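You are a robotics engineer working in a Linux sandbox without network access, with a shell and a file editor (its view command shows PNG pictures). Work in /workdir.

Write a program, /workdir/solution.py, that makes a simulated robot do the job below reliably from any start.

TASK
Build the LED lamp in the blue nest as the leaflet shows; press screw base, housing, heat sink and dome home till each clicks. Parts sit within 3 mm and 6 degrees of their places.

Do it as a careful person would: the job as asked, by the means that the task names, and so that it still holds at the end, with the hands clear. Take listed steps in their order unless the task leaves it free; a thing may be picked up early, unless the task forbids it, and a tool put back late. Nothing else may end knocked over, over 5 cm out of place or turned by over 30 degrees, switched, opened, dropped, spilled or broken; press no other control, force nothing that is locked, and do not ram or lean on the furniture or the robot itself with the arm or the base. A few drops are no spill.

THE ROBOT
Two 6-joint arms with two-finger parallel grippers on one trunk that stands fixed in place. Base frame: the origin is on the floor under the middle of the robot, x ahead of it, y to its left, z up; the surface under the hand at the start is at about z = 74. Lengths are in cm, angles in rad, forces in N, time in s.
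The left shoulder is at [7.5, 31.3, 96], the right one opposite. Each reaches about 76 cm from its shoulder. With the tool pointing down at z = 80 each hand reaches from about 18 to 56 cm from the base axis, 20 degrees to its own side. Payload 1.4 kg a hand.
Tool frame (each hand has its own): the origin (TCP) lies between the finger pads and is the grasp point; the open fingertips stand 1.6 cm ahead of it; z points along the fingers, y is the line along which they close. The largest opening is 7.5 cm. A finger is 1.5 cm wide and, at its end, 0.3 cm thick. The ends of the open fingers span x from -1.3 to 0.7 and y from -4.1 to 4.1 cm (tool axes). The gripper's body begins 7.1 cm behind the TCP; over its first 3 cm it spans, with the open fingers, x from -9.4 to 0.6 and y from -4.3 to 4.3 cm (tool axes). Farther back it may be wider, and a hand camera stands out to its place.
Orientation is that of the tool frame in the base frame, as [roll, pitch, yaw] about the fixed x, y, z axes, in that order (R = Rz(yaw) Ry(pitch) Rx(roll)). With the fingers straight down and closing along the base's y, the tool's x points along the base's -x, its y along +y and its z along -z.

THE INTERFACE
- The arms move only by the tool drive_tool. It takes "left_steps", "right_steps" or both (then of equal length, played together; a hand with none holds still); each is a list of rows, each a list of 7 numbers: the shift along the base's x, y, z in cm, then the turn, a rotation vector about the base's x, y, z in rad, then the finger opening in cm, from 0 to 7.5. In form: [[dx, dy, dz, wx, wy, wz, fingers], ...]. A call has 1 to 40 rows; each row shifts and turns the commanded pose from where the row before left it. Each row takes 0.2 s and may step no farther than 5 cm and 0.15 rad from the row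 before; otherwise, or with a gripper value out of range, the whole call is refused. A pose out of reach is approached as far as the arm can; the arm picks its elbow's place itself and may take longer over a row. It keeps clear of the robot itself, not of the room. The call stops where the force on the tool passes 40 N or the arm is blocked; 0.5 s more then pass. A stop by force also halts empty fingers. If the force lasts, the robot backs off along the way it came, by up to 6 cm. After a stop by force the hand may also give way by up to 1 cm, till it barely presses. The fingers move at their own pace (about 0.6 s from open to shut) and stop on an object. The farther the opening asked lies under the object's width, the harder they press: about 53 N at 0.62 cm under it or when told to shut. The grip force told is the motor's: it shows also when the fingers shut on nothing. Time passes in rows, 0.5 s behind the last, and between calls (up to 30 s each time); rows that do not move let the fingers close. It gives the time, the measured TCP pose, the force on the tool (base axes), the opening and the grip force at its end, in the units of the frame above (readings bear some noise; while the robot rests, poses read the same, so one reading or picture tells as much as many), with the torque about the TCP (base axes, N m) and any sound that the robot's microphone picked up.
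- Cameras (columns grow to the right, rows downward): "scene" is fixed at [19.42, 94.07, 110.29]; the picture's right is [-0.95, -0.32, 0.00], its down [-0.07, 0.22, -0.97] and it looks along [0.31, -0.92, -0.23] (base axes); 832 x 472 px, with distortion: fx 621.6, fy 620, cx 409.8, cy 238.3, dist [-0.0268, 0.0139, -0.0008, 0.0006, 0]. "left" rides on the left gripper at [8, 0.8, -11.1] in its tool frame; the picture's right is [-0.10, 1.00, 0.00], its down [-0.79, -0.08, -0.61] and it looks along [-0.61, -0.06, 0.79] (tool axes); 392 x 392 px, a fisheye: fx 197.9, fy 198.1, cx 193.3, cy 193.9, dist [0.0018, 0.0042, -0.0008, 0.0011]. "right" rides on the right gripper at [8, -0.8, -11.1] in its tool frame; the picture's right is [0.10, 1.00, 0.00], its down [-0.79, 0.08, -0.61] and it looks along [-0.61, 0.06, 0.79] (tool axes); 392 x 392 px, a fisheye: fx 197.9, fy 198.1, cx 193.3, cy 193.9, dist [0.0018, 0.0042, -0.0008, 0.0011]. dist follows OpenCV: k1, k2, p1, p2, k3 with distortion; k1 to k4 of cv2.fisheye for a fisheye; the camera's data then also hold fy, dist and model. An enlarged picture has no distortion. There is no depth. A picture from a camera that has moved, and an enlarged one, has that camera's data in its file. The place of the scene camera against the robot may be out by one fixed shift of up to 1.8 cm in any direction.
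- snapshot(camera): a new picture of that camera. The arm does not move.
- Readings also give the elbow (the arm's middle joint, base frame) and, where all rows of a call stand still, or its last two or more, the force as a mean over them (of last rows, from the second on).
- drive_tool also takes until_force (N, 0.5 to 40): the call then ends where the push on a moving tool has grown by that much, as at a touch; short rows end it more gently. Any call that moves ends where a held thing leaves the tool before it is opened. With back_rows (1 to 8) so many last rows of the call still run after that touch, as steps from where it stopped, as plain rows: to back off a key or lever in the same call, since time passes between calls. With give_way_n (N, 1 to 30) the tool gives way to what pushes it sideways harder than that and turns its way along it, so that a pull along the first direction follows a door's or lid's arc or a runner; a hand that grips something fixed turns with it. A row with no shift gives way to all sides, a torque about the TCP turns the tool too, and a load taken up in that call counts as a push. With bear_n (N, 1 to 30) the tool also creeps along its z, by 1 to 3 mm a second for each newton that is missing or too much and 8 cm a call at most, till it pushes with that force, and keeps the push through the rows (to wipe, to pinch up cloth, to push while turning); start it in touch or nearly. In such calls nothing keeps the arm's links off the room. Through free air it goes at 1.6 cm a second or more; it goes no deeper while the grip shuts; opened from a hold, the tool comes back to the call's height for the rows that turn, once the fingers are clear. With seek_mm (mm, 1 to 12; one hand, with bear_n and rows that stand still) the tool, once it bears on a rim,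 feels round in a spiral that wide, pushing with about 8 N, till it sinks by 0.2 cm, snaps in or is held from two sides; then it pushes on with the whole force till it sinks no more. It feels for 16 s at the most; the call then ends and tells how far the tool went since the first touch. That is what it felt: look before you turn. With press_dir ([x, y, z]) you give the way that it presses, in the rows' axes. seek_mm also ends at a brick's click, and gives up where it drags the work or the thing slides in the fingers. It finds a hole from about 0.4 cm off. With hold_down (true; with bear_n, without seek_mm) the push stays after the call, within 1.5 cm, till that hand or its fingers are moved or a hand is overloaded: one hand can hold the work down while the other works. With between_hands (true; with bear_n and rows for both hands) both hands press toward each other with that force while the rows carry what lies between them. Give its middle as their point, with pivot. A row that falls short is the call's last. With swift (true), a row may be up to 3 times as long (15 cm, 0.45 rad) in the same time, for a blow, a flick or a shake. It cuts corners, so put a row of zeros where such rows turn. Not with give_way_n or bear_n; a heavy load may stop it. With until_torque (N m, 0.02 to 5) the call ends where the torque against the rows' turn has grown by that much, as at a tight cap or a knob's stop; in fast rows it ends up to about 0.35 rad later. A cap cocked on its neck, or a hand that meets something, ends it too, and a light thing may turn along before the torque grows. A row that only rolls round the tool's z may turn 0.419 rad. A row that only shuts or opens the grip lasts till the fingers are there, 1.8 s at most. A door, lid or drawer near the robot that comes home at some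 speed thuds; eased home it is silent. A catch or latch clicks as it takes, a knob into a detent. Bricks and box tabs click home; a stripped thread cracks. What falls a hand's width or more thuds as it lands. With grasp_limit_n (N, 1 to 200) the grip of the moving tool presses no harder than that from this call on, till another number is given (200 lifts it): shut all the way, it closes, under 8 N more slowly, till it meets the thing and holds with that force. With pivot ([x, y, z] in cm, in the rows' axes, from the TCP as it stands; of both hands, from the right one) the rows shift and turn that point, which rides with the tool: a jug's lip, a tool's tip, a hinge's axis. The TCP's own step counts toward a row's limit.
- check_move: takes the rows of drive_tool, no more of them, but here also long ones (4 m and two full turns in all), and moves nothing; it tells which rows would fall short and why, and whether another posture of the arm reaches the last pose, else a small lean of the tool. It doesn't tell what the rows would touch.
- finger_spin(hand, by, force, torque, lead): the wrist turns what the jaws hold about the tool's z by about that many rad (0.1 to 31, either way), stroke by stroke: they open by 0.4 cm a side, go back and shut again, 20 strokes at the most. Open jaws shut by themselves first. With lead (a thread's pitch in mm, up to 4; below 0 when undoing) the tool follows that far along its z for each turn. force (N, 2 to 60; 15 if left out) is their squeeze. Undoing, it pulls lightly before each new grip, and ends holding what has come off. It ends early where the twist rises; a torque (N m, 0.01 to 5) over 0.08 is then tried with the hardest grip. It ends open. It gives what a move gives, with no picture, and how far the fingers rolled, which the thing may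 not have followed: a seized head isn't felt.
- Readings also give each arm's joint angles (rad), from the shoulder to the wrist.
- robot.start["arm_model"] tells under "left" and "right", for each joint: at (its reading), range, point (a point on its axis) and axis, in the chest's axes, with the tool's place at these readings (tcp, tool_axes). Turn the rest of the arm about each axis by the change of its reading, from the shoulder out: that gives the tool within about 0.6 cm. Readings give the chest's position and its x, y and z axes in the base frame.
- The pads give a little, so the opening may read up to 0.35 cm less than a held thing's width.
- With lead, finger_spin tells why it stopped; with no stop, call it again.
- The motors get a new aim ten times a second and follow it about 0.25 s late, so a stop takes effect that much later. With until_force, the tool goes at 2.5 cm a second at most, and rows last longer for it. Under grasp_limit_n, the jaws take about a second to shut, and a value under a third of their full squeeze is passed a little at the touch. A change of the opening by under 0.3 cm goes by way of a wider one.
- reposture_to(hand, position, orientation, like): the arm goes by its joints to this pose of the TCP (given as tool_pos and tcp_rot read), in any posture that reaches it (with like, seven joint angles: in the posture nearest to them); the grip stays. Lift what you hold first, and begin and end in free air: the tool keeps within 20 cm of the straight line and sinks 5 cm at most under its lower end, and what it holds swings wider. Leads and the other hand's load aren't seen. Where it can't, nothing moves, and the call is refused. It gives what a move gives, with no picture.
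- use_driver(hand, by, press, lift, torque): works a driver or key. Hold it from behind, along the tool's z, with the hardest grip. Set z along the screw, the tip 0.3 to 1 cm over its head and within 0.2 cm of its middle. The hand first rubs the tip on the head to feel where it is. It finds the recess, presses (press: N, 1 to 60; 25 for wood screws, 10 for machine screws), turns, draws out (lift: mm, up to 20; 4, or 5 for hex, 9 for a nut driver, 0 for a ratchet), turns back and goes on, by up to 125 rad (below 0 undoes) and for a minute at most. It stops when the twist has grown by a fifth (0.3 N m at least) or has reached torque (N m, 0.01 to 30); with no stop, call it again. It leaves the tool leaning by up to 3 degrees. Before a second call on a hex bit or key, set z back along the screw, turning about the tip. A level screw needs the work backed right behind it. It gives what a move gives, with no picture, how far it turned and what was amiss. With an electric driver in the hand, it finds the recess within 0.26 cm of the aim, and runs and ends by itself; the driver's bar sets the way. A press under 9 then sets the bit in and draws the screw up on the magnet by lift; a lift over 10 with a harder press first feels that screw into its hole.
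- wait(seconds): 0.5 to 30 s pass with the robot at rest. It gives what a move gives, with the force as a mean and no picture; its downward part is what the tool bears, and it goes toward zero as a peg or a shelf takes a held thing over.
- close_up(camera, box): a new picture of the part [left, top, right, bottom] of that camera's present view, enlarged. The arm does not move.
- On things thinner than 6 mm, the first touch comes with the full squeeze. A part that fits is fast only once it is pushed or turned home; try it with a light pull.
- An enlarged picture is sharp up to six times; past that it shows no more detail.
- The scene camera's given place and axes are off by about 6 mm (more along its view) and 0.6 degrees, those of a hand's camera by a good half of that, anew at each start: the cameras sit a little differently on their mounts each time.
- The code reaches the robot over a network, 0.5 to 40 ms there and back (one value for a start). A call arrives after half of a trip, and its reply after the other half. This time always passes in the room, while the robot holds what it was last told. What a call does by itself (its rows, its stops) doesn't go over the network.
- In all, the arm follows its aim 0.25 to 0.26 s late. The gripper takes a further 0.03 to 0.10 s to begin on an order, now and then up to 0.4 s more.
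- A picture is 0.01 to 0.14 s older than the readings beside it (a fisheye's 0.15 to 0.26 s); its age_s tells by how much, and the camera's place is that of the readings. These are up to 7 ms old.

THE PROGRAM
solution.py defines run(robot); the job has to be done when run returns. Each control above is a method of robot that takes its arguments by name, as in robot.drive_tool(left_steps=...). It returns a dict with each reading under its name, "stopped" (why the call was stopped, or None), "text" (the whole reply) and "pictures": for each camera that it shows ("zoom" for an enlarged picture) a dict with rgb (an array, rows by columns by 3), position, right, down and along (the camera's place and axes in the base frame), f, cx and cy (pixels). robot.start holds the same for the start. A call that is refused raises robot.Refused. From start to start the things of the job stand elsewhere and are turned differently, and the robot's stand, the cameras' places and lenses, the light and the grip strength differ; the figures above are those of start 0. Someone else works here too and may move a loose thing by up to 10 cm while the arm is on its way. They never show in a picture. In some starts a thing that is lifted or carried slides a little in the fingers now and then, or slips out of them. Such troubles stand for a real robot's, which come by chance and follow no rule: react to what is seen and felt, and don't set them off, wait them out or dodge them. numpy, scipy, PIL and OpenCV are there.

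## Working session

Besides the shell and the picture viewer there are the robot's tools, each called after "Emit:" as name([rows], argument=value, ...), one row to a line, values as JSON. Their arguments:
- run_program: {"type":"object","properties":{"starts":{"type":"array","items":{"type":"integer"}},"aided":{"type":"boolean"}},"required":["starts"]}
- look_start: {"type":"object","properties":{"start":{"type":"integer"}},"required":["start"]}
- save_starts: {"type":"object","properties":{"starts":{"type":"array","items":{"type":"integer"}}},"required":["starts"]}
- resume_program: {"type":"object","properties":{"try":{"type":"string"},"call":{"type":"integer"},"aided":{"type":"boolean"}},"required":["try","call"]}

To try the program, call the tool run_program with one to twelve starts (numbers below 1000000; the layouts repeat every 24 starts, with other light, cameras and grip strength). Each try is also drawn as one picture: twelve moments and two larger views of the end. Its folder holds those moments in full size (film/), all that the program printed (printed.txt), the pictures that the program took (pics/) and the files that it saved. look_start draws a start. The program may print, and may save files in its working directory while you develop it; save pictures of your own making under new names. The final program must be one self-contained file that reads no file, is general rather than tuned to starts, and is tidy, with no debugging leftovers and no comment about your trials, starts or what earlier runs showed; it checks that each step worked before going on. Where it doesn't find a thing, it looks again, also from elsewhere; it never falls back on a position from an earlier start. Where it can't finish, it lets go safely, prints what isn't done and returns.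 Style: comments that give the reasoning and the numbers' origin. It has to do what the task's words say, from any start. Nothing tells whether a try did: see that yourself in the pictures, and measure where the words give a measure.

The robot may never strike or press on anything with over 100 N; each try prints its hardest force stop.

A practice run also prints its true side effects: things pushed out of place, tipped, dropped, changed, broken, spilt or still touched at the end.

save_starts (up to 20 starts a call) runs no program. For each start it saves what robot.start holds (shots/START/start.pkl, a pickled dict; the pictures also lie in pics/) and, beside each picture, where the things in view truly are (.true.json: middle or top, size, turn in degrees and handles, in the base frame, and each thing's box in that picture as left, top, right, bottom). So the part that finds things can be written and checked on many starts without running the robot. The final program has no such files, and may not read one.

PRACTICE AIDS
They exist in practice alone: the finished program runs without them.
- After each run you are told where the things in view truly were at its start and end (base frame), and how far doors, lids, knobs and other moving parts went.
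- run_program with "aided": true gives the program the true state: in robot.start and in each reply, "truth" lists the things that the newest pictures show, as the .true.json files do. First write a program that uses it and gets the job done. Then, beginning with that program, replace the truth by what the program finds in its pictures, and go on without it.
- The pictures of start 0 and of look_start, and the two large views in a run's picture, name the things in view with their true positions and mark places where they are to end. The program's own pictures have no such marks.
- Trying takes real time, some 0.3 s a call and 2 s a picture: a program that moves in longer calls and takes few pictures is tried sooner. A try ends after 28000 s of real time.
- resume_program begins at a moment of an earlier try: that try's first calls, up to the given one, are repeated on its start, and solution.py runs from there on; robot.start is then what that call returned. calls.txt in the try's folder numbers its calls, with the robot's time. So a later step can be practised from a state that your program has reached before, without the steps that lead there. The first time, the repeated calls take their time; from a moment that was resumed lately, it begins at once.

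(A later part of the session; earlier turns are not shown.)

Emit:
run_program(starts=[96,97,98,99,100,101,102,103,104,105,106,107], aided=true)

```text
start 96: the program ran to its end; ended at 577 s after 576 calls; force stops 0; side effects: none; picture: runs/030_start96/film.png
truly, at the start (base frame, cm): driver sleeve middle [56.1, 6.1, 76.2], turned -142.0 degrees; driver board middle [52.2, 27.2, 77.7], turned -110.0 degrees; diode board middle [53.9, 32.1, 76.3], turned -110.0 degrees; screw base middle [32.2, 14.1, 75.3], turned 134.0 degrees; lamp housing middle [46.1, 13.4, 76.1], turned 85.0 degrees; heat sink middle [37.6, -4.6, 75.0], turned -111.0 degrees; diffuser dome middle [44.8, -16.3, 75.9], turned -89.0 degrees; parts holder middle [52.2, 27.2, 75.0], turned -110.0 degrees
truly, at the end (base frame, cm): driver sleeve middle [51.0, 5.0, 81.0], turned -85.0 degrees; driver board middle [50.9, 5.0, 81.7], turned 95.0 degrees; diode board middle [50.8, 5.0, 84.1], turned -85.0 degrees; screw base middle [51.0, 5.0, 77.3], turned 140.0 degrees; lamp housing middle [51.0, 5.0, 79.9], turned 84.0 degrees; heat sink middle [51.0, 5.0, 82.5], turned -88.0 degrees; diffuser dome middle [51.0, 5.0, 84.8], turned -68.0 degrees; parts holder middle [52.0, 27.2, 75.0], turned -110.0 degrees
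The lamp is built; all four catches hold.
real 757s cpu 51s done 7

start 97: the program ran to its end; ended at 520 s after 502 calls; force stops 0; side effects: none; picture: runs/030_start97/film.png
truly, at the start (base frame, cm): driver sleeve middle [33.8, -28.3, 76.2], turned -19.0 degrees; driver board middle [48.8, 15.6, 77.7], turned -103.0 degrees; diode board middle [49.9, 20.7, 76.3], turned -103.0 degrees; screw base middle [26.4, 16.2, 75.3], turned 82.0 degrees; lamp housing middle [47.0, -25.2, 76.1], turned 115.0 degrees; heat sink middle [33.7, 2.6, 75.0], turned -5.0 degrees; diffuser dome middle [26.7, -9.1, 75.9], turned -170.0 degrees; parts holder middle [48.8, 15.6, 75.0], turned -103.0 degrees; leaflet middle [69.2, -6.5, 87.3], turned -98.0 degrees
truly, at the end (base frame, cm): driver sleeve middle [46.0, -5.0, 81.0], turned 90.0 degrees; driver board middle [46.0, -5.1, 81.7], turned -91.0 degrees; diode board middle [46.0, -5.1, 84.1], turned -91.0 degrees; screw base middle [46.0, -5.0, 77.3], turned 105.0 degrees; lamp housing middle [46.0, -5.0, 79.9], turned 139.0 degrees; heat sink middle [46.0, -5.0, 82.5], turned -23.0 degrees; diffuser dome middle [46.0, -5.0, 84.8], turned 157.0 degrees; parts holder middle [48.7, 15.6, 75.0], turned -103.0 degrees
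The lamp is built; all four catches hold.
real 669s cpu 49s done 7

start 98: the program ran to its end; ended at 535 s after 526 calls; force stops 0; side effects: none; picture: runs/030_start98/film.png
truly, at the start (base frame, cm): driver sleeve middle [58.6, 6.5, 76.2], turned 54.0 degrees; driver board middle [49.7, 23.1, 77.7], turned -98.0 degrees; diode board middle [50.4, 28.2, 76.3], turned -98.0 degrees; screw base middle [40.1, -7.2, 75.3], turned 163.0 degrees; lamp housing middle [46.1, -15.8, 76.1], turned 50.0 degrees; heat sink middle [31.4, -3.4, 75.0], turned 56.0 degrees; diffuser dome middle [37.8, 8.3, 75.9], turned -123.0 degrees; parts holder middle [49.7, 23.1, 75.0], turned -98.0 degrees
truly, at the end (base frame, cm): driver sleeve middle [46.0, 0.1, 81.0], turned 92.0 degrees; driver board middle [46.1, 0.0, 81.7], turned -89.0 degrees; diode board middle [46.0, -0.1, 84.1], turned -90.0 degrees; screw base middle [46.0, 0.0, 77.3], turned 166.0 degrees; lamp housing middle [46.0, 0.0, 79.9], turned 63.0 degrees; heat sink middle [46.0, 0.0, 82.5], turned 48.0 degrees; diffuser dome middle [46.0, 0.0, 84.8], turned -125.0 degrees; parts holder middle [49.7, 23.1, 75.0], turned -98.0 degrees
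Trouble: the lamp housing is not where it was seen.
The lamp is built; all four catches hold.
real 708s cpu 54s done 7

start 99: the program ran to its end; ended at 513 s after 485 calls; force stops 0; side effects: none; picture: runs/030_start99/film.png
truly, at the start (base frame, cm): driver sleeve middle [29.4, -26.7, 76.2], turned 151.0 degrees; driver board middle [53.2, 12.6, 77.7], turned -123.0 degrees; diode board middle [56.0, 17.0, 76.3], turned -123.0 degrees; screw base middle [42.0, 8.7, 75.3], turned 168.0 degrees; lamp housing middle [45.4, -18.2, 76.1], turned 97.0 degrees; heat sink middle [36.6, -14.7, 75.0], turned 82.0 degrees; diffuser dome middle [53.7, -23.1, 75.9], turned 177.0 degrees; parts holder middle [53.2, 12.6, 75.0], turned -123.0 degrees
truly, at the end (base frame, cm): driver sleeve middle [46.0, -5.0, 81.0], turned 98.0 degrees; driver board middle [46.1, -5.0, 81.7], turned 97.0 degrees; diode board middle [46.1, -5.0, 84.1], turned -83.0 degrees; screw base middle [46.0, -5.0, 77.3], turned 163.0 degrees; lamp housing middle [46.0, -5.0, 79.9], turned 117.0 degrees; heat sink middle [46.0, -5.0, 82.5], turned 93.0 degrees; diffuser dome middle [46.0, -5.0, 84.8], turned -152.0 degrees; parts holder middle [53.1, 12.6, 75.0], turned -123.0 degrees
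The lamp is built; all four catches hold.
real 664s cpu 49s done 7

start 100: the program ran to its end; ended at 623 s after 602 calls; force stops 0; side effects: none; picture: runs/030_start100/film.png
truly, at the start (base frame, cm): driver sleeve middle [52.2, -5.6, 76.2], turned -127.0 degrees; driver board middle [45.6, 32.3, 77.7], turned -101.0 degrees; diode board middle [46.6, 37.4, 76.3], turned -101.0 degrees; screw base middle [64.2, 6.4, 75.3], turned -175.0 degrees; lamp housing middle [40.6, 12.1, 76.1], turned 91.0 degrees; heat sink middle [38.6, -13.6, 75.0], turned 59.0 degrees; diffuser dome middle [57.7, 6.1, 75.9], turned 18.0 degrees; parts holder middle [45.6, 32.3, 75.0], turned -101.0 degrees
truly, at the end (base frame, cm): driver sleeve middle [51.0, 10.0, 81.0], turned -90.0 degrees; screw base middle [51.0, 10.0, 77.3], turned 173.0 degrees; lamp housing middle [51.0, 10.0, 79.9], turned 89.0 degrees; heat sink middle [51.0, 10.0, 82.5], turned 72.0 degrees; diffuser dome middle [51.0, 10.0, 84.8], turned 14.0 degrees; parts holder middle [45.5, 32.2, 75.0], turned -102.0 degrees
Trouble: the screw base is not where it was seen.
The lamp is built; all four catches hold.
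real 773s cpu 56s done 7

start 101: the program ran to its end; ended at 531 s after 528 calls; force stops 0; side effects: none; picture: runs/030_start101/film.png
truly, at the start (base frame, cm): driver sleeve middle [57.8, 4.6, 76.2], turned 119.0 degrees; driver board middle [49.2, 25.3, 77.7], turned -99.0 degrees; diode board middle [50.1, 30.4, 76.3], turned -99.0 degrees; screw base middle [31.0, 2.5, 75.3], turned 7.0 degrees; lamp housing middle [46.6, -9.8, 76.1], turned 3.0 degrees; heat sink middle [30.4, -8.6, 75.0], turned 0.0 degrees; diffuser dome middle [34.4, 9.5, 75.9], turned 63.0 degrees; parts holder middle [49.2, 25.3, 75.0], turned -99.0 degrees
truly, at the end (base frame, cm): driver sleeve middle [46.0, 5.0, 81.0], turned 82.0 degrees; driver board middle [46.1, 5.0, 81.7], turned 82.0 degrees; diode board middle [46.1, 5.0, 84.1], turned -97.0 degrees; screw base middle [46.0, 5.0, 77.3], turned 14.0 degrees; lamp housing middle [46.0, 5.0, 79.9], turned 10.0 degrees; heat sink middle [46.0, 5.0, 82.5], turned -13.0 degrees; diffuser dome middle [46.0, 5.0, 84.8], turned 59.0 degrees; parts holder middle [49.2, 25.3, 75.0], turned -99.0 degrees
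The lamp is built; all four catches hold.
real 710s cpu 49s done 7

start 102: the program ran to its end; ended at 531 s after 540 calls; force stops 0; side effects: none; picture: runs/030_start102/film.png
truly, at the start (base frame, cm): driver sleeve middle [48.7, -17.2, 76.2], turned 99.0 degrees; driver board middle [38.4, 24.4, 77.7], turned -63.0 degrees; diode board middle [36.1, 29.0, 76.3], turned -63.0 degrees; screw base middle [54.0, 1.4, 75.3], turned -164.0 degrees; lamp housing middle [62.9, 16.5, 76.1], turned 38.0 degrees; heat sink middle [38.0, 8.3, 75.0], turned -52.0 degrees; diffuser dome middle [62.1, -1.7, 75.9], turned -120.0 degrees; parts holder middle [38.4, 24.4, 75.0], turned -63.0 degrees
truly, at the end (base frame, cm): driver sleeve middle [51.0, 9.9, 81.0], turned 83.0 degrees; driver board middle [51.0, 9.9, 81.7], turned -97.0 degrees; diode board middle [51.0, 9.8, 84.1], turned -98.0 degrees; screw base middle [51.0, 10.0, 77.3], turned -155.0 degrees; lamp housing middle [51.0, 10.0, 79.9], turned 19.0 degrees; heat sink middle [51.0, 10.0, 82.5], turned -47.0 degrees; diffuser dome middle [51.0, 10.0, 84.8], turned -132.0 degrees; parts holder middle [38.4, 24.4, 75.0], turned -63.0 degrees
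The lamp is built; all four catches hold.
real 729s cpu 50s done 7

start 103: the program ran to its end; ended at 517 s after 518 calls; force stops 0; side effects: none; picture: runs/030_start103/film.png
truly, at the start (base frame, cm): driver sleeve middle [39.8, 11.0, 76.2], turned -155.0 degrees; driver board middle [54.0, 19.7, 77.7], turned -118.0 degrees; diode board middle [56.4, 24.3, 76.3], turned -118.0 degrees; screw base middle [54.2, -20.7, 75.3], turned -148.0 degrees; lamp housing middle [40.1, -24.2, 76.1], turned -67.0 degrees; heat sink middle [46.2, -13.0, 75.0], turned -129.0 degrees; diffuser dome middle [30.8, 2.6, 75.9], turned -105.0 degrees
truly, at the end (base frame, cm): driver sleeve middle [46.0, 0.0, 81.0], turned -91.0 degrees; driver board middle [46.0, -0.1, 81.7], turned 89.0 degrees; diode board middle [45.9, -0.1, 84.1], turned -90.0 degrees; screw base middle [46.0, 0.0, 77.3], turned -123.0 degrees; lamp housing middle [46.0, 0.0, 79.9], turned -41.0 degrees; heat sink middle [46.0, 0.0, 82.5], turned -116.0 degrees; diffuser dome middle [46.0, 0.0, 84.8], turned -94.0 degrees; parts holder middle [53.9, 19.7, 75.0], turned -118.0 degrees
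The lamp is built; all four catches hold.
real 693s cpu 52s done 7

start 104: the program ran to its end; ended at 534 s after 540 calls; force stops 0; side effects: none; picture: runs/030_start104/film.png
truly, at the start (base frame, cm): driver sleeve middle [55.2, 3.8, 76.2], turned -13.0 degrees; driver board middle [49.0, 24.4, 77.7], turned -89.0 degrees; diode board middle [49.0, 29.6, 76.3], turned -89.0 degrees; screw base middle [56.4, 24.3, 75.3], turned 88.0 degrees; lamp housing middle [34.6, -8.5, 76.1], turned 50.0 degrees; heat sink middle [54.0, -17.3, 75.0], turned -99.0 degrees; diffuser dome middle [47.6, -8.5, 75.9], turned 100.0 degrees; parts holder middle [49.0, 24.4, 75.0], turned -89.0 degrees
truly, at the end (base frame, cm): driver sleeve middle [46.0, 4.9, 81.0], turned -89.0 degrees; driver board middle [45.9, 4.9, 81.7], turned -88.0 degrees; diode board middle [45.9, 4.9, 84.1], turned -88.0 degrees; screw base middle [46.0, 5.0, 77.3], turned 76.0 degrees; lamp housing middle [46.0, 5.0, 79.9], turned 57.0 degrees; heat sink middle [46.0, 5.0, 82.5], turned -70.0 degrees; diffuser dome middle [46.0, 5.0, 84.8], turned 118.0 degrees; parts holder middle [49.0, 24.4, 75.0], turned -90.0 degrees
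The lamp is built; all four catches hold.
real 709s cpu 50s done 7

start 105: the program ran to its end; ended at 527 s after 511 calls; force stops 0; side effects: none; picture: runs/030_start105/film.png
truly, at the start (base frame, cm): driver sleeve middle [39.5, -11.9, 76.2], turned 34.0 degrees; driver board middle [40.2, 6.4, 77.7], turned -107.0 degrees; diode board middle [41.8, 11.4, 76.3], turned -107.0 degrees; screw base middle [32.1, -10.9, 75.3], turned 55.0 degrees; lamp housing middle [56.1, 9.2, 76.1], turned -43.0 degrees; heat sink middle [49.9, -20.7, 75.0], turned -103.0 degrees; diffuser dome middle [51.2, -38.0, 75.9], turned 152.0 degrees; parts holder middle [40.2, 6.4, 75.0], turned -107.0 degrees
truly, at the end (base frame, cm): driver sleeve middle [51.0, -5.1, 81.0], turned 90.0 degrees; driver board middle [51.1, -5.1, 81.7], turned -91.0 degrees; diode board middle [51.1, -5.2, 84.1], turned -91.0 degrees; screw base middle [51.0, -5.0, 77.3], turned 43.0 degrees; lamp housing middle [51.0, -5.0, 79.9], turned -61.0 degrees; heat sink middle [51.0, -5.0, 82.5], turned -90.0 degrees; diffuser dome middle [51.0, -5.0, 84.8], turned -171.0 degrees; parts holder middle [40.1, 6.4, 75.0], turned -107.0 degrees
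The lamp is built; all four catches hold.
real 698s cpu 47s done 7

start 106: the program ran to its end; ended at 581 s after 577 calls; force stops 0; side effects: none; picture: runs/030_start106/film.png
truly, at the start (base frame, cm): driver sleeve middle [45.5, -9.9, 76.2], turned 47.0 degrees; driver board middle [43.7, 21.7, 77.7], turned -119.0 degrees; diode board middle [46.2, 26.3, 76.3], turned -119.0 degrees; screw base middle [63.1, 7.5, 75.3], turned -155.0 degrees; lamp housing middle [63.2, -1.8, 76.1], turned 23.0 degrees; heat sink middle [34.4, -18.7, 75.0], turned -59.0 degrees; diffuser dome middle [44.3, -17.4, 75.9], turned 97.0 degrees; parts holder middle [43.7, 21.7, 75.0], turned -119.0 degrees
truly, at the end (base frame, cm): driver sleeve middle [51.0, 0.1, 81.0], turned 95.0 degrees; driver board middle [51.0, 0.0, 81.7], turned 94.0 degrees; diode board middle [51.1, 0.0, 84.1], turned -86.0 degrees; screw base middle [51.0, 0.0, 77.3], turned -165.0 degrees; lamp housing middle [51.0, 0.0, 79.9], turned 34.0 degrees; heat sink middle [51.0, 0.0, 82.5], turned -44.0 degrees; diffuser dome middle [51.0, 0.0, 84.8], turned 116.0 degrees; parts holder middle [43.7, 21.7, 75.0], turned -119.0 degrees
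The lamp is built; all four catches hold.
real 754s cpu 53s done 7

start 107: the program ran to its end; ended at 543 s after 519 calls; force stops 0; side effects: none; picture: runs/030_start107/film.png
truly, at the start (base frame, cm): driver sleeve middle [53.2, -33.8, 76.2], turned -72.0 degrees; driver board middle [35.1, 15.6, 77.7], turned -57.0 degrees; diode board middle [32.2, 19.9, 76.3], turned -57.0 degrees; screw base middle [31.0, -16.4, 75.3], turned -35.0 degrees; lamp housing middle [54.1, -25.9, 76.1], turned 111.0 degrees; heat sink middle [53.2, 6.9, 75.0], turned 127.0 degrees; diffuser dome middle [54.8, -11.8, 75.9], turned -88.0 degrees; parts holder middle [35.1, 15.6, 75.0], turned -57.0 degrees
truly, at the end (base frame, cm): driver sleeve middle [46.0, -5.0, 81.0], turned -97.0 degrees; driver board middle [45.9, -5.0, 81.7], turned -97.0 degrees; diode board middle [45.9, -5.1, 84.1], turned -97.0 degrees; screw base middle [46.0, -5.0, 77.3], turned -42.0 degrees; lamp housing middle [46.0, -5.0, 79.9], turned 132.0 degrees; heat sink middle [46.0, -5.0, 82.5], turned 125.0 degrees; diffuser dome middle [46.0, -5.0, 84.8], turned -73.0 degrees; parts holder middle [35.1, 15.6, 75.0], turned -57.0 degrees
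Trouble: the screw base is not where it was seen.
The lamp is built; all four catches hold.
real 723s cpu 58s done 7
```

```bash
cd /workdir/dev && python3 summ.py 30; grep -h "REPLY close_up\|REPLY snap" ../runs/030*/log.txt | cut -c1-200
```

```text
96 bas 6/9; hou 19x3/9P; sle 10/10; boa 7/13n off0.12; sin 9/13; dio 5/7; dom 9/14n L4; press
97 bas 7/9; hou 8x2/7nP; sle 10x2/8; boa 9x2/14n off0.13; sin 6/10; dio 5/8 off0.11; dom 6/8; press
98 bas 7/12; <88 T>; hou 9/7P off0.11; sle 9/10; boa 9/14 off0.17; sin 4/11; dio 5/11; dom 6/8n; press
99 bas 7/7; hou 7/7P; sle 9/8 L3; boa 11/12 off0.15; sin 6/9; dio 5/10; dom 4/9; press
100 <44 T>; bas 24x3/7; hou 12x2/9P; sle 12/11; boa 7/15 off0.16; sin 6/11; dio 7/7; dom 8x2/10; press
101 bas 6/9; hou 8/10P off0.12; sle 17x2/10; boa 9/12 off0.10; sin 9/12n; dio 6/8; dom 6/10; press
102 bas 5/8; hou 16x2/6P; sle 10/6; boa 7/11 off0.20; sin 9/19; dio 5/14 off0.14 L3; dom 7/14 L3; press
103 bas 6/12; hou 7/9nP off0.12; sle 10/7; boa 7/15nnn; sin 5/12; dio 5/9; dom 7/9; press
104 bas 8/9; hou 5/10P; sle 12/11; boa 12x2/15 off0.14; sin 6/10; dio 7/7 off0.14; dom 10/9; press
105 bas 8x2/9; hou 6/10nP; sle 10/11; boa 9/13n; sin 6/9; dio 6/10 off0.25; dom 6/8; press
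106 bas!67 7/8P off0.14; bas 0x2/9; hou 12/11nP off0.11; sle 11/10; boa 10/15n; sin 7/13; dio 5/9; dom 5/11; press
107 <28 T>; bas 9/10; hou 8/7P; sle 6/8; boa 8/11 off0.11; sin 8/12; dio 7/9 off0.16; dom 5/9; press
```

```bash
cd /workdir/dev && cat build.sh && wc -l src/*.py && cat src/0_head.py src/6_job.py
```

```text
#!/bin/bash
# build.sh dev|final
cd /workdir/dev
python3 - <<'PY'
import glob
parts=[open(f).read().strip('\n') for f in sorted(glob.glob('src/*.py'))]
open('lamp.py','w').write(parts[0]+'\n\n'+'\n\n\n'.join(parts[1:])+'\n')
PY
python3 -c "import lamp" || exit 1
if [ "$1" = final ]; then cp lamp.py ../solution.py; else cat > ../solution.py <<PY
import os
os.environ['OMP_NUM_THREADS']=os.environ['OPENBLAS_NUM_THREADS']='1'
import sys; sys.path.insert(0,'/workdir/dev')
import debug
def run(robot): debug.run(robot,'${1:-full}')
PY
fi
   18 src/0_head.py
  418 src/1_vision.py
  179 src/2_shapes.py
  212 src/3_arm.py
  123 src/4_find.py
  230 src/5_bench.py
  555 src/6_job.py
 1735 total
"""Builds the LED lamp in the blue nest, in the leaflet's order.

The joint readings are out by millimetres and degrees, while the parts fit with half a
millimetre of play. So every grip and every insertion is steered by sight: the known
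shapes of nest and parts are fitted to the edges in close-ups from the hand cameras.
One hand carries a part; the other watches from the side, which gives the depth that
one camera lacks. Lengths are in cm, angles in rad, forces in N.
"""

import time
from contextlib import contextmanager
from dataclasses import dataclass

import cv2
import numpy as np
from numpy.linalg import inv as inverse
from scipy.spatial import ConvexHull
from scipy.spatial.transform import Rotation
# ---------------------------------------------------------------- the job


def grip_on(part, yaw, tilt):
    """The tool's pose in the part's frame: pads on its axis, fingertips at their height."""
    axes = tool_axes(yaw, tilt)
    lowest = min((axes @ (x, 0, 1.55))[2] for x in (-0.5, 0.65))
    return pose(np.r_[-(axes @ PAD)[:2], part.tips - lowest], axes)


class Step:
    """One step of the leaflet: a part is fetched and seated."""

    def __init__(self, bench, part):
        self.bench, self.where, self.part = bench, bench.where, part
        self.arm = self.watcher = None
        self.grip = None  # the tool's planned pose in the part's frame
        self.end = 0.0  # the part's planned turn on its seat
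        self.held = None  # the part's pose in the hand
        self.taken_at = None  # the tool's pose, as read, and the part's when it left the table
        self.at_lamp = False

    def run(self):
        """Work until the part sits; each round goes on from where the last one left it."""
        self.bench.in_work, troubled = self.part, False
        for _ in range(10):
            with reported():
                if troubled:
                    self.draw_back()
                troubled = True
                if self.held is None and self.at_lamp:
                    if self.sits_right():
                        self.bench.done.append(self.part)
                        return
                    self.take()
                else:
                    if self.held is None:
                        self.pick(keyed=self.part.keyed or self.part is SLEEVE)
                    self.carry()
                self.insert()
                self.release()
                troubled = False
        self.let_go()
        raise Trouble(f"the {self.part.name} could not be seated")

    def set_aside(self):
        """Move the part to the nearest bare spot where the growing lamp will not be in the way."""
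        with reported():
            self.pick(keyed=False)
            self.arm.go(raised(self.arm.tool, 8))
            view, back = self.arm.snapshot(), inverse(self.arm.camera)
            here, nest = self.where[self.part][:3, 3], self.where[NEST][:3, 3]
            for shift in np.vstack([ring(far, 0, 24) for far in range(3, 20)]):
                patch = here + shift + np.vstack([ring(r, 0) for r in (1, 2.5, self.part.radius + 3)])
                pixels = view.pixels(apply(back, patch))
                if (shift[0] < 2 and np.linalg.norm(here + shift - nest) > 10
                        and view.holds(pixels).all() and is_green(view.colours(pixels)).all()):
                    self.put_down(shift)
                    return
        self.let_go()

    # ------------------------------------------------------------ picking

    def plan(self, keyed):
        """Choose the easiest arm and grip that take the part and bring it home."""
        bench, part = self.bench, self.part
        here, seat = upright(self.where[part]), upright(bench.seat_of(part))
        options = []
        for arm in bench.arms:
            take, put = arm.bearing(here[:3, 3]), arm.bearing(seat[:3, 3])
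            # The farther an arm is stretched, the coarser it moves; that counts most at the lamp.
            stretch = (arm.stretch(here[:3, 3]) + 1.5 * arm.stretch(seat[:3, 3])) / 20
            if part.keyed:
                yaws = np.arange(0, 2, 1 / len(part.widths)) * np.pi
            else:
                yaws = take - heading(here) + np.radians(range(-120, 121, 10))
            for yaw in yaws:
                for end in [0, np.pi] if keyed else [put - heading(seat) - yaw]:
                    twists = wrapped(np.array([heading(here) + yaw - take, heading(seat) + end + yaw - put]))
                    # Tipped by about 0.5 rad, the hand reaches far and its camera sees into the seat.
                    for tilt in np.radians([10, 20, 27, 33, 39, 45]):
                        cost = twists ** 2 @ (1, 1.5) + 12 * (tilt - 0.5) ** 2 + stretch
                        options.append((cost, arm, grip_on(part, yaw, tilt), end))
        options.sort(key=lambda option: option[0])
        hand = hand_points(max(part.widths) + 1.8)
        # Ever smaller demands: room round the hand, rad to spare in the joints, share out of sight.
        for room, spare, hidden in ((1.2, 0.12, 0.2), (0.6, 0.06, 0.2), (0.3, 0.03, 0.35), (0.0, 0.0, 0.6)):
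            for _, arm, grip, end in options:
                take, put = here @ grip, seat @ spun(end) @ grip
                if (bench.room(apply(take, hand), part) > room
                        and all(bench.hidden(part, (raised(take, h) @ arm.mount)[:3, 3], room) < hidden
                                for h in (0, 4))
                        and all(arm.reaches(T, spare)
                                for T in (raised(put, part.entry + 3), raised(take, 7), take, put))):
                    self.arm, self.watcher, self.grip, self.end = arm, bench.other(arm), grip, end
                    return
        del self.where[part]
        raise Trouble(f"there is no way to reach the {part.name}")

    def sight(self, reach):
        """See where the part stands on the table, from close by. Gives the picture."""
        part, camera, T = self.part, self.arm.camera, self.where[self.part]
        view = self.arm.close_up(apply(T, part.bounds(reach)))
        others = self.bench.hands() + self.bench.scenery(part)
        if reach > 1:  # after a long move, the hand's height is as uncertain as its place
            # Seen from its edge, the driver board is like any straight line: its holder shows where it is.
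            kind, place = (HOLDER, ON_HOLDER[BOARD]) if part is BOARD else (part, np.eye(4))
            guesses = along_sight(T @ inverse(place), camera, reach, 0.6)
            found, T = recognise(kind, view, camera, guesses, others, reach)
            T, reach = T @ place, 0.5
        else:
            found = 1.0
        guesses = [T]
        if part is BOARD:  # the camera's lean of some degrees would mix up its many upright edges
            guesses = [upright(T) @ pose(axes=turn((lean, 0, 0))) for lean in np.linspace(-0.09, 0.09, 5)]
            others.append(Node(T @ inverse(ON_HOLDER[BOARD]), HOLDER.solids, show=False))
        score, self.where[part] = max(
            (recognise(part, view, camera, [guess], others, reach, T[2, 3]) for guess in guesses),
            key=lambda result: result[0])
        if min(found, score) < 0.45:
            del self.where[part]
            raise Trouble(f"the {part.name} is not where it was seen")
        return view

    def follow(self, reach):
        """Sight the part where it stands still: what seems its shift is the arm's error."""
        if self.at_lamp:
            self.measure(reach)
            return
        before = self.where[self.part]
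        self.sight(reach)
        self.arm.drift[:3] -= (self.where[self.part] - before)[:3, 3]
        self.where[self.part] = pose(before[:3, 3], self.where[self.part][:3, :3])

    def hover(self, over):
        """Bring the open hand to this pose, or as far above it as is safe, and sight the part."""
        bench = self.bench
        while bench.room(apply(over, hand_points(7.5))) < 2.2:  # the arm may be out by 2 cm
            over = raised(over, 0.3)
        bench.park(self.watcher)
        self.arm.open_wide()
        bench.travel(self.arm, over)
        if np.linalg.norm((over - self.where[NEST])[:2, 3]) < 11 and bench.sight_nest(self.arm, 3.0):
            self.sight(3.0)
        else:
            self.follow(3.0)

    def read_ribs(self):
        """Turn the sleeve's frame to its slot. Seen along the slot, the ribs hardly show."""
        self.plan(keyed=False)
        arm, evidence = self.arm, np.zeros(len(RIB_TURNS))
        for twist in (0, 0.7, -0.7, 0.35, -0.35, 1.1, -1.1):
            over = raised(upright(self.where[SLEEVE]) @ spun(twist) @ self.grip, 6.2)
            hidden = self.bench.hidden(SLEEVE, (over @ arm.mount)[:3, 3], 0.5)
            if twist and (hidden > 0.35 or not arm.reaches(over)):
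                continue
            self.hover(over)
            view = self.sight(0.5)
            others = self.bench.hands() + self.bench.scenery(SLEEVE)
            evidence += rib_evidence(view, arm.camera, self.where[SLEEVE], others)
            best = RIB_TURNS[evidence.argmax()]
            rivals = evidence[np.abs(wrapped(RIB_TURNS - best, np.pi)) > 0.25]
            if evidence.max() > 1.5 * rivals.max() + 0.08:
                break
        self.where[SLEEVE] = self.where[SLEEVE] @ spun(wrapped(best, np.pi))

    def grip_error(self):
        """How far the tool is beside and above its planned grip."""
        error = difference(self.arm.tool, upright(self.where[self.part]) @ self.grip)
        return np.linalg.norm(error[:2]), error[2]

    def reach_round(self):
        """Steer the open fingers down round the part, with a look after each step."""
        steering = Steering(self.arm)
        clear = self.part.clear + 0.4
        aside, above = self.grip_error()
        for attempt in range(22):
            if above > clear + 0.6:
                height = max(clear, above - 2.0 * (attempt == 0 or aside < 0.6))
            elif aside < 0.35:  # half of the gap beside each finger
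                height = 0.0 if above < 0.7 else 0.35
            else:
                height = np.clip(above, 0, clear)
            steering.toward(raised(upright(self.where[self.part]) @ self.grip, height), 0.8)
            self.follow(0.8)
            aside, above = self.grip_error()
            if aside < 0.1 + 0.01 * attempt and abs(above) < 0.1 + 0.005 * attempt:
                return
        raise Trouble(f"the fingers do not come to the {self.part.name}")

    def holds(self):
        # The pads give, so the opening reads up to 0.35 cm under the width.
        return -0.45 < self.arm.opening - self.part.width(self.grip) < 0.25

    def take(self):
        """Shut the fingers on the part, again if they sit badly."""
        arm, part, width = self.arm, self.part, self.part.width(self.grip)
        for attempt in range(3):
            # Fingers that are already beside the part must not close in on it from one side.
            lopsided = abs((inverse(arm.tool) @ self.where[part])[1, 3]) * (self.grip_error()[1] < part.clear)
            arm.set_fingers(width + (1.2 if part is DIODES else 1.6) + 2 * lopsided)
            self.reach_round()
            arm.set_fingers(max(width - 0.7, 0), rows=6, grasp_limit_n=part.squeeze)
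            arm.set_fingers(0, rows=1)
            self.follow(0.8)
            aside, above = self.grip_error()
            # Fingertips 0.25 cm too low would land on the lamp before the part is home.
            if self.holds() and aside < 0.4 and -0.2 - 0.04 * attempt < above < 0.25 + 0.08 * attempt:
                self.held = inverse(arm.tool) @ self.where[part]
                return
        raise Trouble(f"the fingers get no good hold of the {part.name}")

    def pick(self, keyed):
        part = self.part
        if part not in self.where:
            self.bench.survey([part])
        if part not in self.where:
            raise Trouble(f"the {part.name} is nowhere to be seen")
        if keyed and part is SLEEVE:
            self.read_ribs()
        for _ in range(2):
            planned = self.where[part]
            self.plan(keyed)
            self.hover(raised(upright(planned) @ self.grip, part.clear + 1.2))
            if np.linalg.norm((self.where[part] - planned)[:2, 3]) < 0.6:
                break
        self.take()
        self.taken_at = self.arm.read, self.where[part]
        self.arm.go(raised(self.arm.tool, 2.5), 0.5)
        self.check_grip()

    def check_grip(self):
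        if self.held is not None and not self.holds():
            self.held = None
            if self.at_lamp:  # then it has most likely dropped onto its seat
                self.where[self.part] = raised(self.where[self.part], -self.offset()[2, 3])
            else:
                del self.where[self.part]
            raise Trouble(f"the {self.part.name} has slipped out of the fingers")

    # ------------------------------------------------------------ seeing the part at the lamp

    def post_watcher(self, tool):
        """Put the free hand where its camera sees the lamp square to the working hand's view."""
        bench, watcher = self.bench, self.watcher
        height = max(bench.lamp_top() + 3, TABLE + 11)
        for angle in np.radians([85, 70, 100, 55]):
            yaw = facing(tool) - watcher.sign * angle
            place = self.where[NEST][:2, 3] - 14.5 * np.array([np.cos(yaw), np.sin(yaw)])
            T = pose((*place, height), tool_axes(yaw, 0.55))
            if watcher.reaches(T) and bench.room(apply(T, hand_points(7.5))) > 1.5:
                break
        watcher.open_wide()
        watcher.drift = watcher.drift_at_nest.copy()
        bench.travel(watcher, T)
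        bench.take_bearings(watcher)

    def track(self):
        """Let a held part go with the hand; gives its pose."""
        if self.held is not None:
            self.where[self.part] = self.arm.tool @ self.held
        return self.where[self.part]

    def search_both(self, views, lamp, reach):
        """Find the lamp and then the part in both close-ups, roughly."""
        part, whole = self.part, joined(list(lamp.values()))
        for arm, view in zip((self.arm, self.watcher), views):
            others = [Node(self.track(), part.solids), *self.bench.hands()]
            guesses = along_sight(whole.T, arm.camera, 0.7 * reach, 0.3)
            found = search(view, arm.camera, whole.solids, guesses, others, reach, 0.06)[0]
            arm.camera_is_at(whole.T @ inverse(found) @ arm.camera)
        # The hand's own camera gives a line of sight; the other tells where on it the part is,
        # and in a wide search also how it has swung between the pads.
        T, others = self.track(), [whole, *self.bench.hands()]
        for swings in ((0, -0.1, 0.1, -0.2, 0.2), (0,))[reach <= 1:]:
            T = search(views[0], self.arm.camera, part.solids, [T], others, reach, 0.06)[0]
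            middle = pose(part.height / 2 * UP)
            guesses = [moved(guess, np.r_[0, 0, 0, swing * self.arm.tool[:3, 1]]) @ inverse(middle)
                       for swing in swings for guess in along_sight(T @ middle, self.arm.camera, 1.0, 0.125)]
            T = search(views[1], self.watcher.camera, part.solids, guesses, others, 0.1, 0.06)[0]
        self.where[part] = T

    def find_tab(self, views, cameras):
        """The driver board tips from side to side in its slot, farther than a fit follows. Try each lean."""
        others = self.bench.hands() + self.bench.scenery(BOARD)

        def score(T):
            return sum(edge_score(view, camera.T, Node(T, BOARD.solids), others)
                       for view, camera in zip(views, cameras))

        seat = self.bench.seat_of(BOARD)
        T = seat @ spun(heading(inverse(seat) @ self.where[BOARD]))
        for axis in np.eye(3)[[0, 1, 0]]:  # in steps of 0.5 mm at its top
            T = max((T @ pose(axes=turn(0.008 * k * axis)) for k in sorted(range(-6, 7), key=abs)), key=score)
        self.where[BOARD] = max(self.where[BOARD], T, key=score)

    def match(self, reach, least):
        """Fit lamp, part and cameras to a close-up from each hand. The fit is taken only if each
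        picture bears out at least this share of the lamp's edges, and of the part's."""
        bench, part, arms = self.bench, self.part, (self.arm, self.watcher)
        points = np.vstack([apply(self.track(), part.bounds(0.4 + reach)),
                            apply(self.where[NEST], ring(2.9 + reach, NEST.height))])
        views = [arm.close_up(points) for arm in arms]
        lamp = bench.lamp(0.08 if reach else 0.02)
        if reach:
            self.search_both(views, lamp, reach)
        thing = bench.node(part, 0.3, 0.05)
        spreads = [(0.3, 0.012)] * 2 if reach else [(0.15, 0.005), (0.03, 0.0)]
        cameras = [Node(arm.camera, (), *spread) for arm, spread in zip(arms, spreads)]
        fit(list(zip(views, cameras)), [thing, *lamp.values(), *bench.hands()], 0.2 if reach else 0.15)
        matched, seen = np.vstack([thing.tally, cameras[0].tally + cameras[1].tally - thing.tally]).T
        if np.min((matched + 8) / (seen + 8)) < least:  # a handful of points tells nothing
            return False
        for arm, camera in zip(arms, cameras[:2 if reach else 1]):
            arm.camera_is_at(camera.T)
        bench.note_lamp(lamp)
        if seen[:2].sum() < 40:  # deep in the lamp
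            self.track()
        else:
            self.where[part] = thing.T
            if self.held is not None:
                self.held = inverse(self.arm.tool) @ thing.T
        if part is DIODES and self.offset()[2, 3] > part.entry + 0.4:
            self.find_tab(views, cameras)
        return True

    def measure(self, reach=0.0):
        """See the part and the lamp, searching more widely if they are not where expected."""
        # A true fit bears out 0.6 to 0.95 of the edges, one that is 2 mm out under 0.4.
        for reach, least in ((reach, 0.62), (1.0, 0.55), (1.5, 0.5), (0.5, 0.42)):
            if reach > 1:
                for arm in self.bench.arms:
                    self.bench.sight_nest(arm, 3.0)
            if self.match(reach, least):
                return
        raise Trouble(f"the {self.part.name} is not to be made out at the lamp")

    # ------------------------------------------------------------ placing

    def offset(self):
        """The part's pose on its seat, without such turns about its axis as do not matter."""
        part = self.part
        T = inverse(self.bench.seat_of(part)) @ self.where[part]
        spare = heading(T) - (wrapped(heading(T), np.pi) if part.keyed or part is SLEEVE else 0)
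        return T @ spun(-spare)

    def way_in(self):
        """Where over its seat the part should be: off the axis while it has a loose thing to enter."""
        part = self.part
        if self.offset()[2, 3] < part.entry - 0.5:
            return np.zeros(2)
        return apply(inverse(self.bench.seat_of(part)) @ self.where[part.on], part.on.height * UP)[:2]

    def tool_for(self, height):
        """The tool's pose that puts the held part square over its seat, at this height."""
        bench, seat = self.bench, self.bench.seat_of(self.part)
        goal = seat @ pose((*self.way_in(), height)) @ inverse(seat @ self.offset()) @ self.arm.tool
        if bench.done and height < self.part.entry:
            # A hand that followed the lamp as it pushed it would tip it: lead it back instead.
            tip = difference(bench.seat_of(BASE), self.where[BASE])[3:]
            tip *= max(1 - 0.01 / (np.linalg.norm(tip) + 1e-9), 0)
            goal = moved(self.where[BASE], np.r_[0, 0, 0, tip]) @ inverse(self.where[BASE]) @ goal
        return goal

    def carry(self):
        """Bring the part over the lamp and the other hand's camera beside it."""
        bench, arm = self.bench, self.arm
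        seat = upright(bench.seat_of(self.part)) @ spun(self.end)
        over = raised(seat, bench.lamp_top() + 2.0 - seat[2, 3]) @ inverse(self.held)
        arm.drift = arm.drift_at_nest.copy()
        bench.travel(arm, over, hanging=np.linalg.norm(self.held[:3, 3]))
        self.check_grip()
        self.track()
        self.post_watcher(over)
        bench.take_bearings(arm)
        self.measure(0.8)
        self.at_lamp = True

    def insert(self):
        """Lower the part, with a look after each step, until it is home or sticks."""
        arm, part, caught = self.arm, self.part, self.bench.caught
        steering, snags, in_doubt = Steering(arm), 0, False
        for attempt in range(60):
            offset = self.offset()
            aside, height = np.linalg.norm(offset[:2, 3] - self.way_in()), offset[2, 3]
            gap, pushed = height - part.entry, -arm.lead[2]
            # Once the base is loose under the housing, the next click may be its own.
            in_doubt |= part is HOUSING and not caught
            if part.clicks and pushed > 2.2 and height < 0.045:
                caught.add(part)  # unheard, it has passed the catch's nose, which stands 0.1 cm higher
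            if (part in caught and (pushed > 1.7 or not in_doubt)) if part.clicks else height < 0.15:
                return
            # The catches take 2 to 4 N; from about 11 N on the lamp tips in the nest.
            if pushed > (2.2 if part.clicks and height < 0.3 else 1.2) or (gap < 0 and aside > 0.45):
                snags += 1
                if snags > 1 and gap < -0.3:  # it will stay there for a new grip
                    return
                arm.relax(lift=0.6)
                steering = Steering(arm)
            else:
                if gap < -0.2:
                    goal = max(height - 0.6, -0.25 if part.clicks else 0.03)
                elif gap < 0.45 and aside < (0.11 if gap > 0.1 else 0.15):  # the chamfers take 0.15 cm
                    goal = height - 0.3
                else:
                    goal = min(height, part.entry + max(0.25, 2 * aside, 0.35 * gap, gap - 1.5))
                steering.toward(self.tool_for(goal), pace=0.25)
            self.check_grip()
            if attempt == 0:  # the first step turns the wrist through its play
                self.track()
                self.bench.sight_nest(arm, 1.5)
            self.measure()
        raise Trouble(f"the {part.name} does not go in")

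    def release(self):
        arm, part, width = self.arm, self.part, self.part.width(self.grip)
        arm.relax()
        self.held = None
        if arm.opening < width + 0.8:
            if part is BOARD:  # opened wider in the sleeve's mouth, the fingertips would take it along
                arm.set_fingers(0.65, rows=1)
                arm.go(raised(arm.tool, 0.8), 0.4)
            arm.set_fingers(width + 1.5, rows=3)
        arm.go(raised(arm.tool, part.clear + 1.7), 0.8)

    def sits_right(self):
        """Whether the released part is in its place. If it is not on the lamp at all, it is forgotten."""
        bench, part = self.bench, self.part
        self.arm.open_wide()
        bench.sight_nest(self.arm, 1.5)
        try:
            self.measure(0.4)
        except Trouble:
            if part not in bench.caught:
                self.at_lamp = False
                del self.where[part]
                raise
        if part.clicks:  # its catch holds it exactly in place
            if part in bench.caught:
                self.where[part] = bench.seat_of(part)
            return part in bench.caught
        error = difference(self.offset(), np.eye(4))
        # A little inside the task's 3 mm and 6 degrees, for what the cameras may be out.
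        return np.linalg.norm(error[:3]) < 0.25 and np.linalg.norm(error[3:]) < np.radians(5)

    def draw_back(self):
        """Get clear after a trouble. A held part stays in the hand unless it is well into the lamp."""
        for arm in self.bench.arms:
            arm.relax()
        if self.arm is None:
            return
        with reported():
            self.check_grip()
        if self.held is None or self.at_lamp and self.offset()[2, 3] < self.part.entry - 0.3:
            self.release()

    def put_down(self, shift):
        """Stand the part on the table, this far from where it was taken."""
        arm, (read, stood) = self.arm, self.taken_at
        self.bench.park(self.watcher)
        over = pose(shift + 1.5 * UP) @ moved(read, arm.drift)
        self.bench.travel(arm, over, hanging=np.linalg.norm(self.held[:3, 3]))
        for _ in range(12):
            if arm.lead[2] > -0.8:  # about 2 N more than friction
                arm.step(np.r_[-0.3 * UP, 0, 0, 0])
        self.where[self.part] = pose(shift) @ stood
        self.release()

    def let_go(self):
        self.draw_back()
        if self.held is not None:
            self.put_down(np.zeros(3))


def press_base(bench, height):
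    """Click the base home under the lamp. Its catch answers only to a push on the base itself,
    so two shut hands pinch it, at this height between nest and housing, and bear down."""
    nest, arms = bench.where[NEST][:3, 3], bench.arms

    def fingertips_at(arm, radius, level):
        axes = turn((-0.85 * arm.sign, 0, 0)) @ tool_axes(0, 0)  # leaning clear of the housing's flare
        return pose(nest + (0, arm.sign * radius, level) - axes @ TIP, axes)

    def approach(arm):
        bench.travel(arm, fingertips_at(arm, 9, 12))
        bench.take_bearings(arm)
        arm.set_fingers(0)
        arm.go(fingertips_at(arm, 5, 6.5))
        steering = Steering(arm)
        for radius in (3.5, 2.6, 2.1, 1.85, *[1.7] * 8):  # they touch at 1.4
            goal = fingertips_at(arm, radius, height + 0.5 * (radius - 1.7))
            if not bench.sight_nest(arm, 1.0):
                bench.take_bearings(arm)
            if radius == 1.7 and np.abs(difference(goal, arm.tool)).max() < 0.12:
                return
            steering.toward(goal)

    def bear_down():
        for _ in range(24):
            tips = np.array([apply(arm.tool, TIP) - nest for arm in arms])
            higher = tips[:, 2] - tips[:, 2].min()
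            slack = [-arm.sign * arm.lead[1] < 0.9 for arm in arms]  # under 3 N, they slide
            if BASE in bench.caught or tips[:, 2].max() < NEST.height + 0.2 or min(a.lead[2] for a in arms) < -1.8:
                return
            for arm, tip, high, loose in zip(arms, tips, higher, slack):
                # A pinch at unequal heights would tip the lamp, one off its middle would turn it.
                inward = 0.2 * (loose and higher.max() < 0.2)
                down = min(high, 0.25) * (high > 0.08) if any(slack) or higher.max() > 0.2 else 0.25
                arm.step(np.array([-0.5 * tip[0], -inward * arm.sign, -down, 0, 0, 0]))

    bench.in_work = BASE
    for arm in arms:
        bench.park(arm)
    try:
        for arm in arms:
            approach(arm)
        bear_down()
    finally:
        # Fingers under the housing must go out sideways before they may rise.
        under = [arm for arm in arms if arm.tool[2, 3] < TABLE + 10]
        for arm in under:
            arm.relax()
        for arm in under:
            arm.go(fingertips_at(arm, 4, 5), 0.5)
            arm.go(fingertips_at(arm, 9, 12))
            arm.open_wide()


def build(bench):
    for arm in bench.arms:
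        bench.calibrate_mount(arm)
    bench.survey(PARTS)
    Step(bench, BASE).run()
    for part in (SLEEVE, SINK, DOME):
        # Within 2.5 cm behind the housing, a part would be out of the fingers' reach.
        away = (bench.where[part] - bench.where[NEST])[:2, 3] if part in bench.where else np.zeros(2)
        if away[0] > 0 and np.linalg.norm(away) < HOUSING.radius + 2.5 + part.radius:
            Step(bench, part).set_aside()
    for part in PARTS[1:]:
        Step(bench, part).run()
    for height in (4.05, 3.9, 4.15) * 2:
        if BASE not in bench.caught:
            with reported():
                press_base(bench, height)


def run(robot):
    bench = Bench(robot)
    with reported():
        build(bench)
    for arm in bench.arms:
        with reported():
            bench.park(arm)
    undone = [part.name for part in PARTS if part not in (bench.caught if part.clicks else bench.done)]
    print("Not home: " + ", ".join(undone) + "." if undone else "The lamp is built; all four catches hold.")
```

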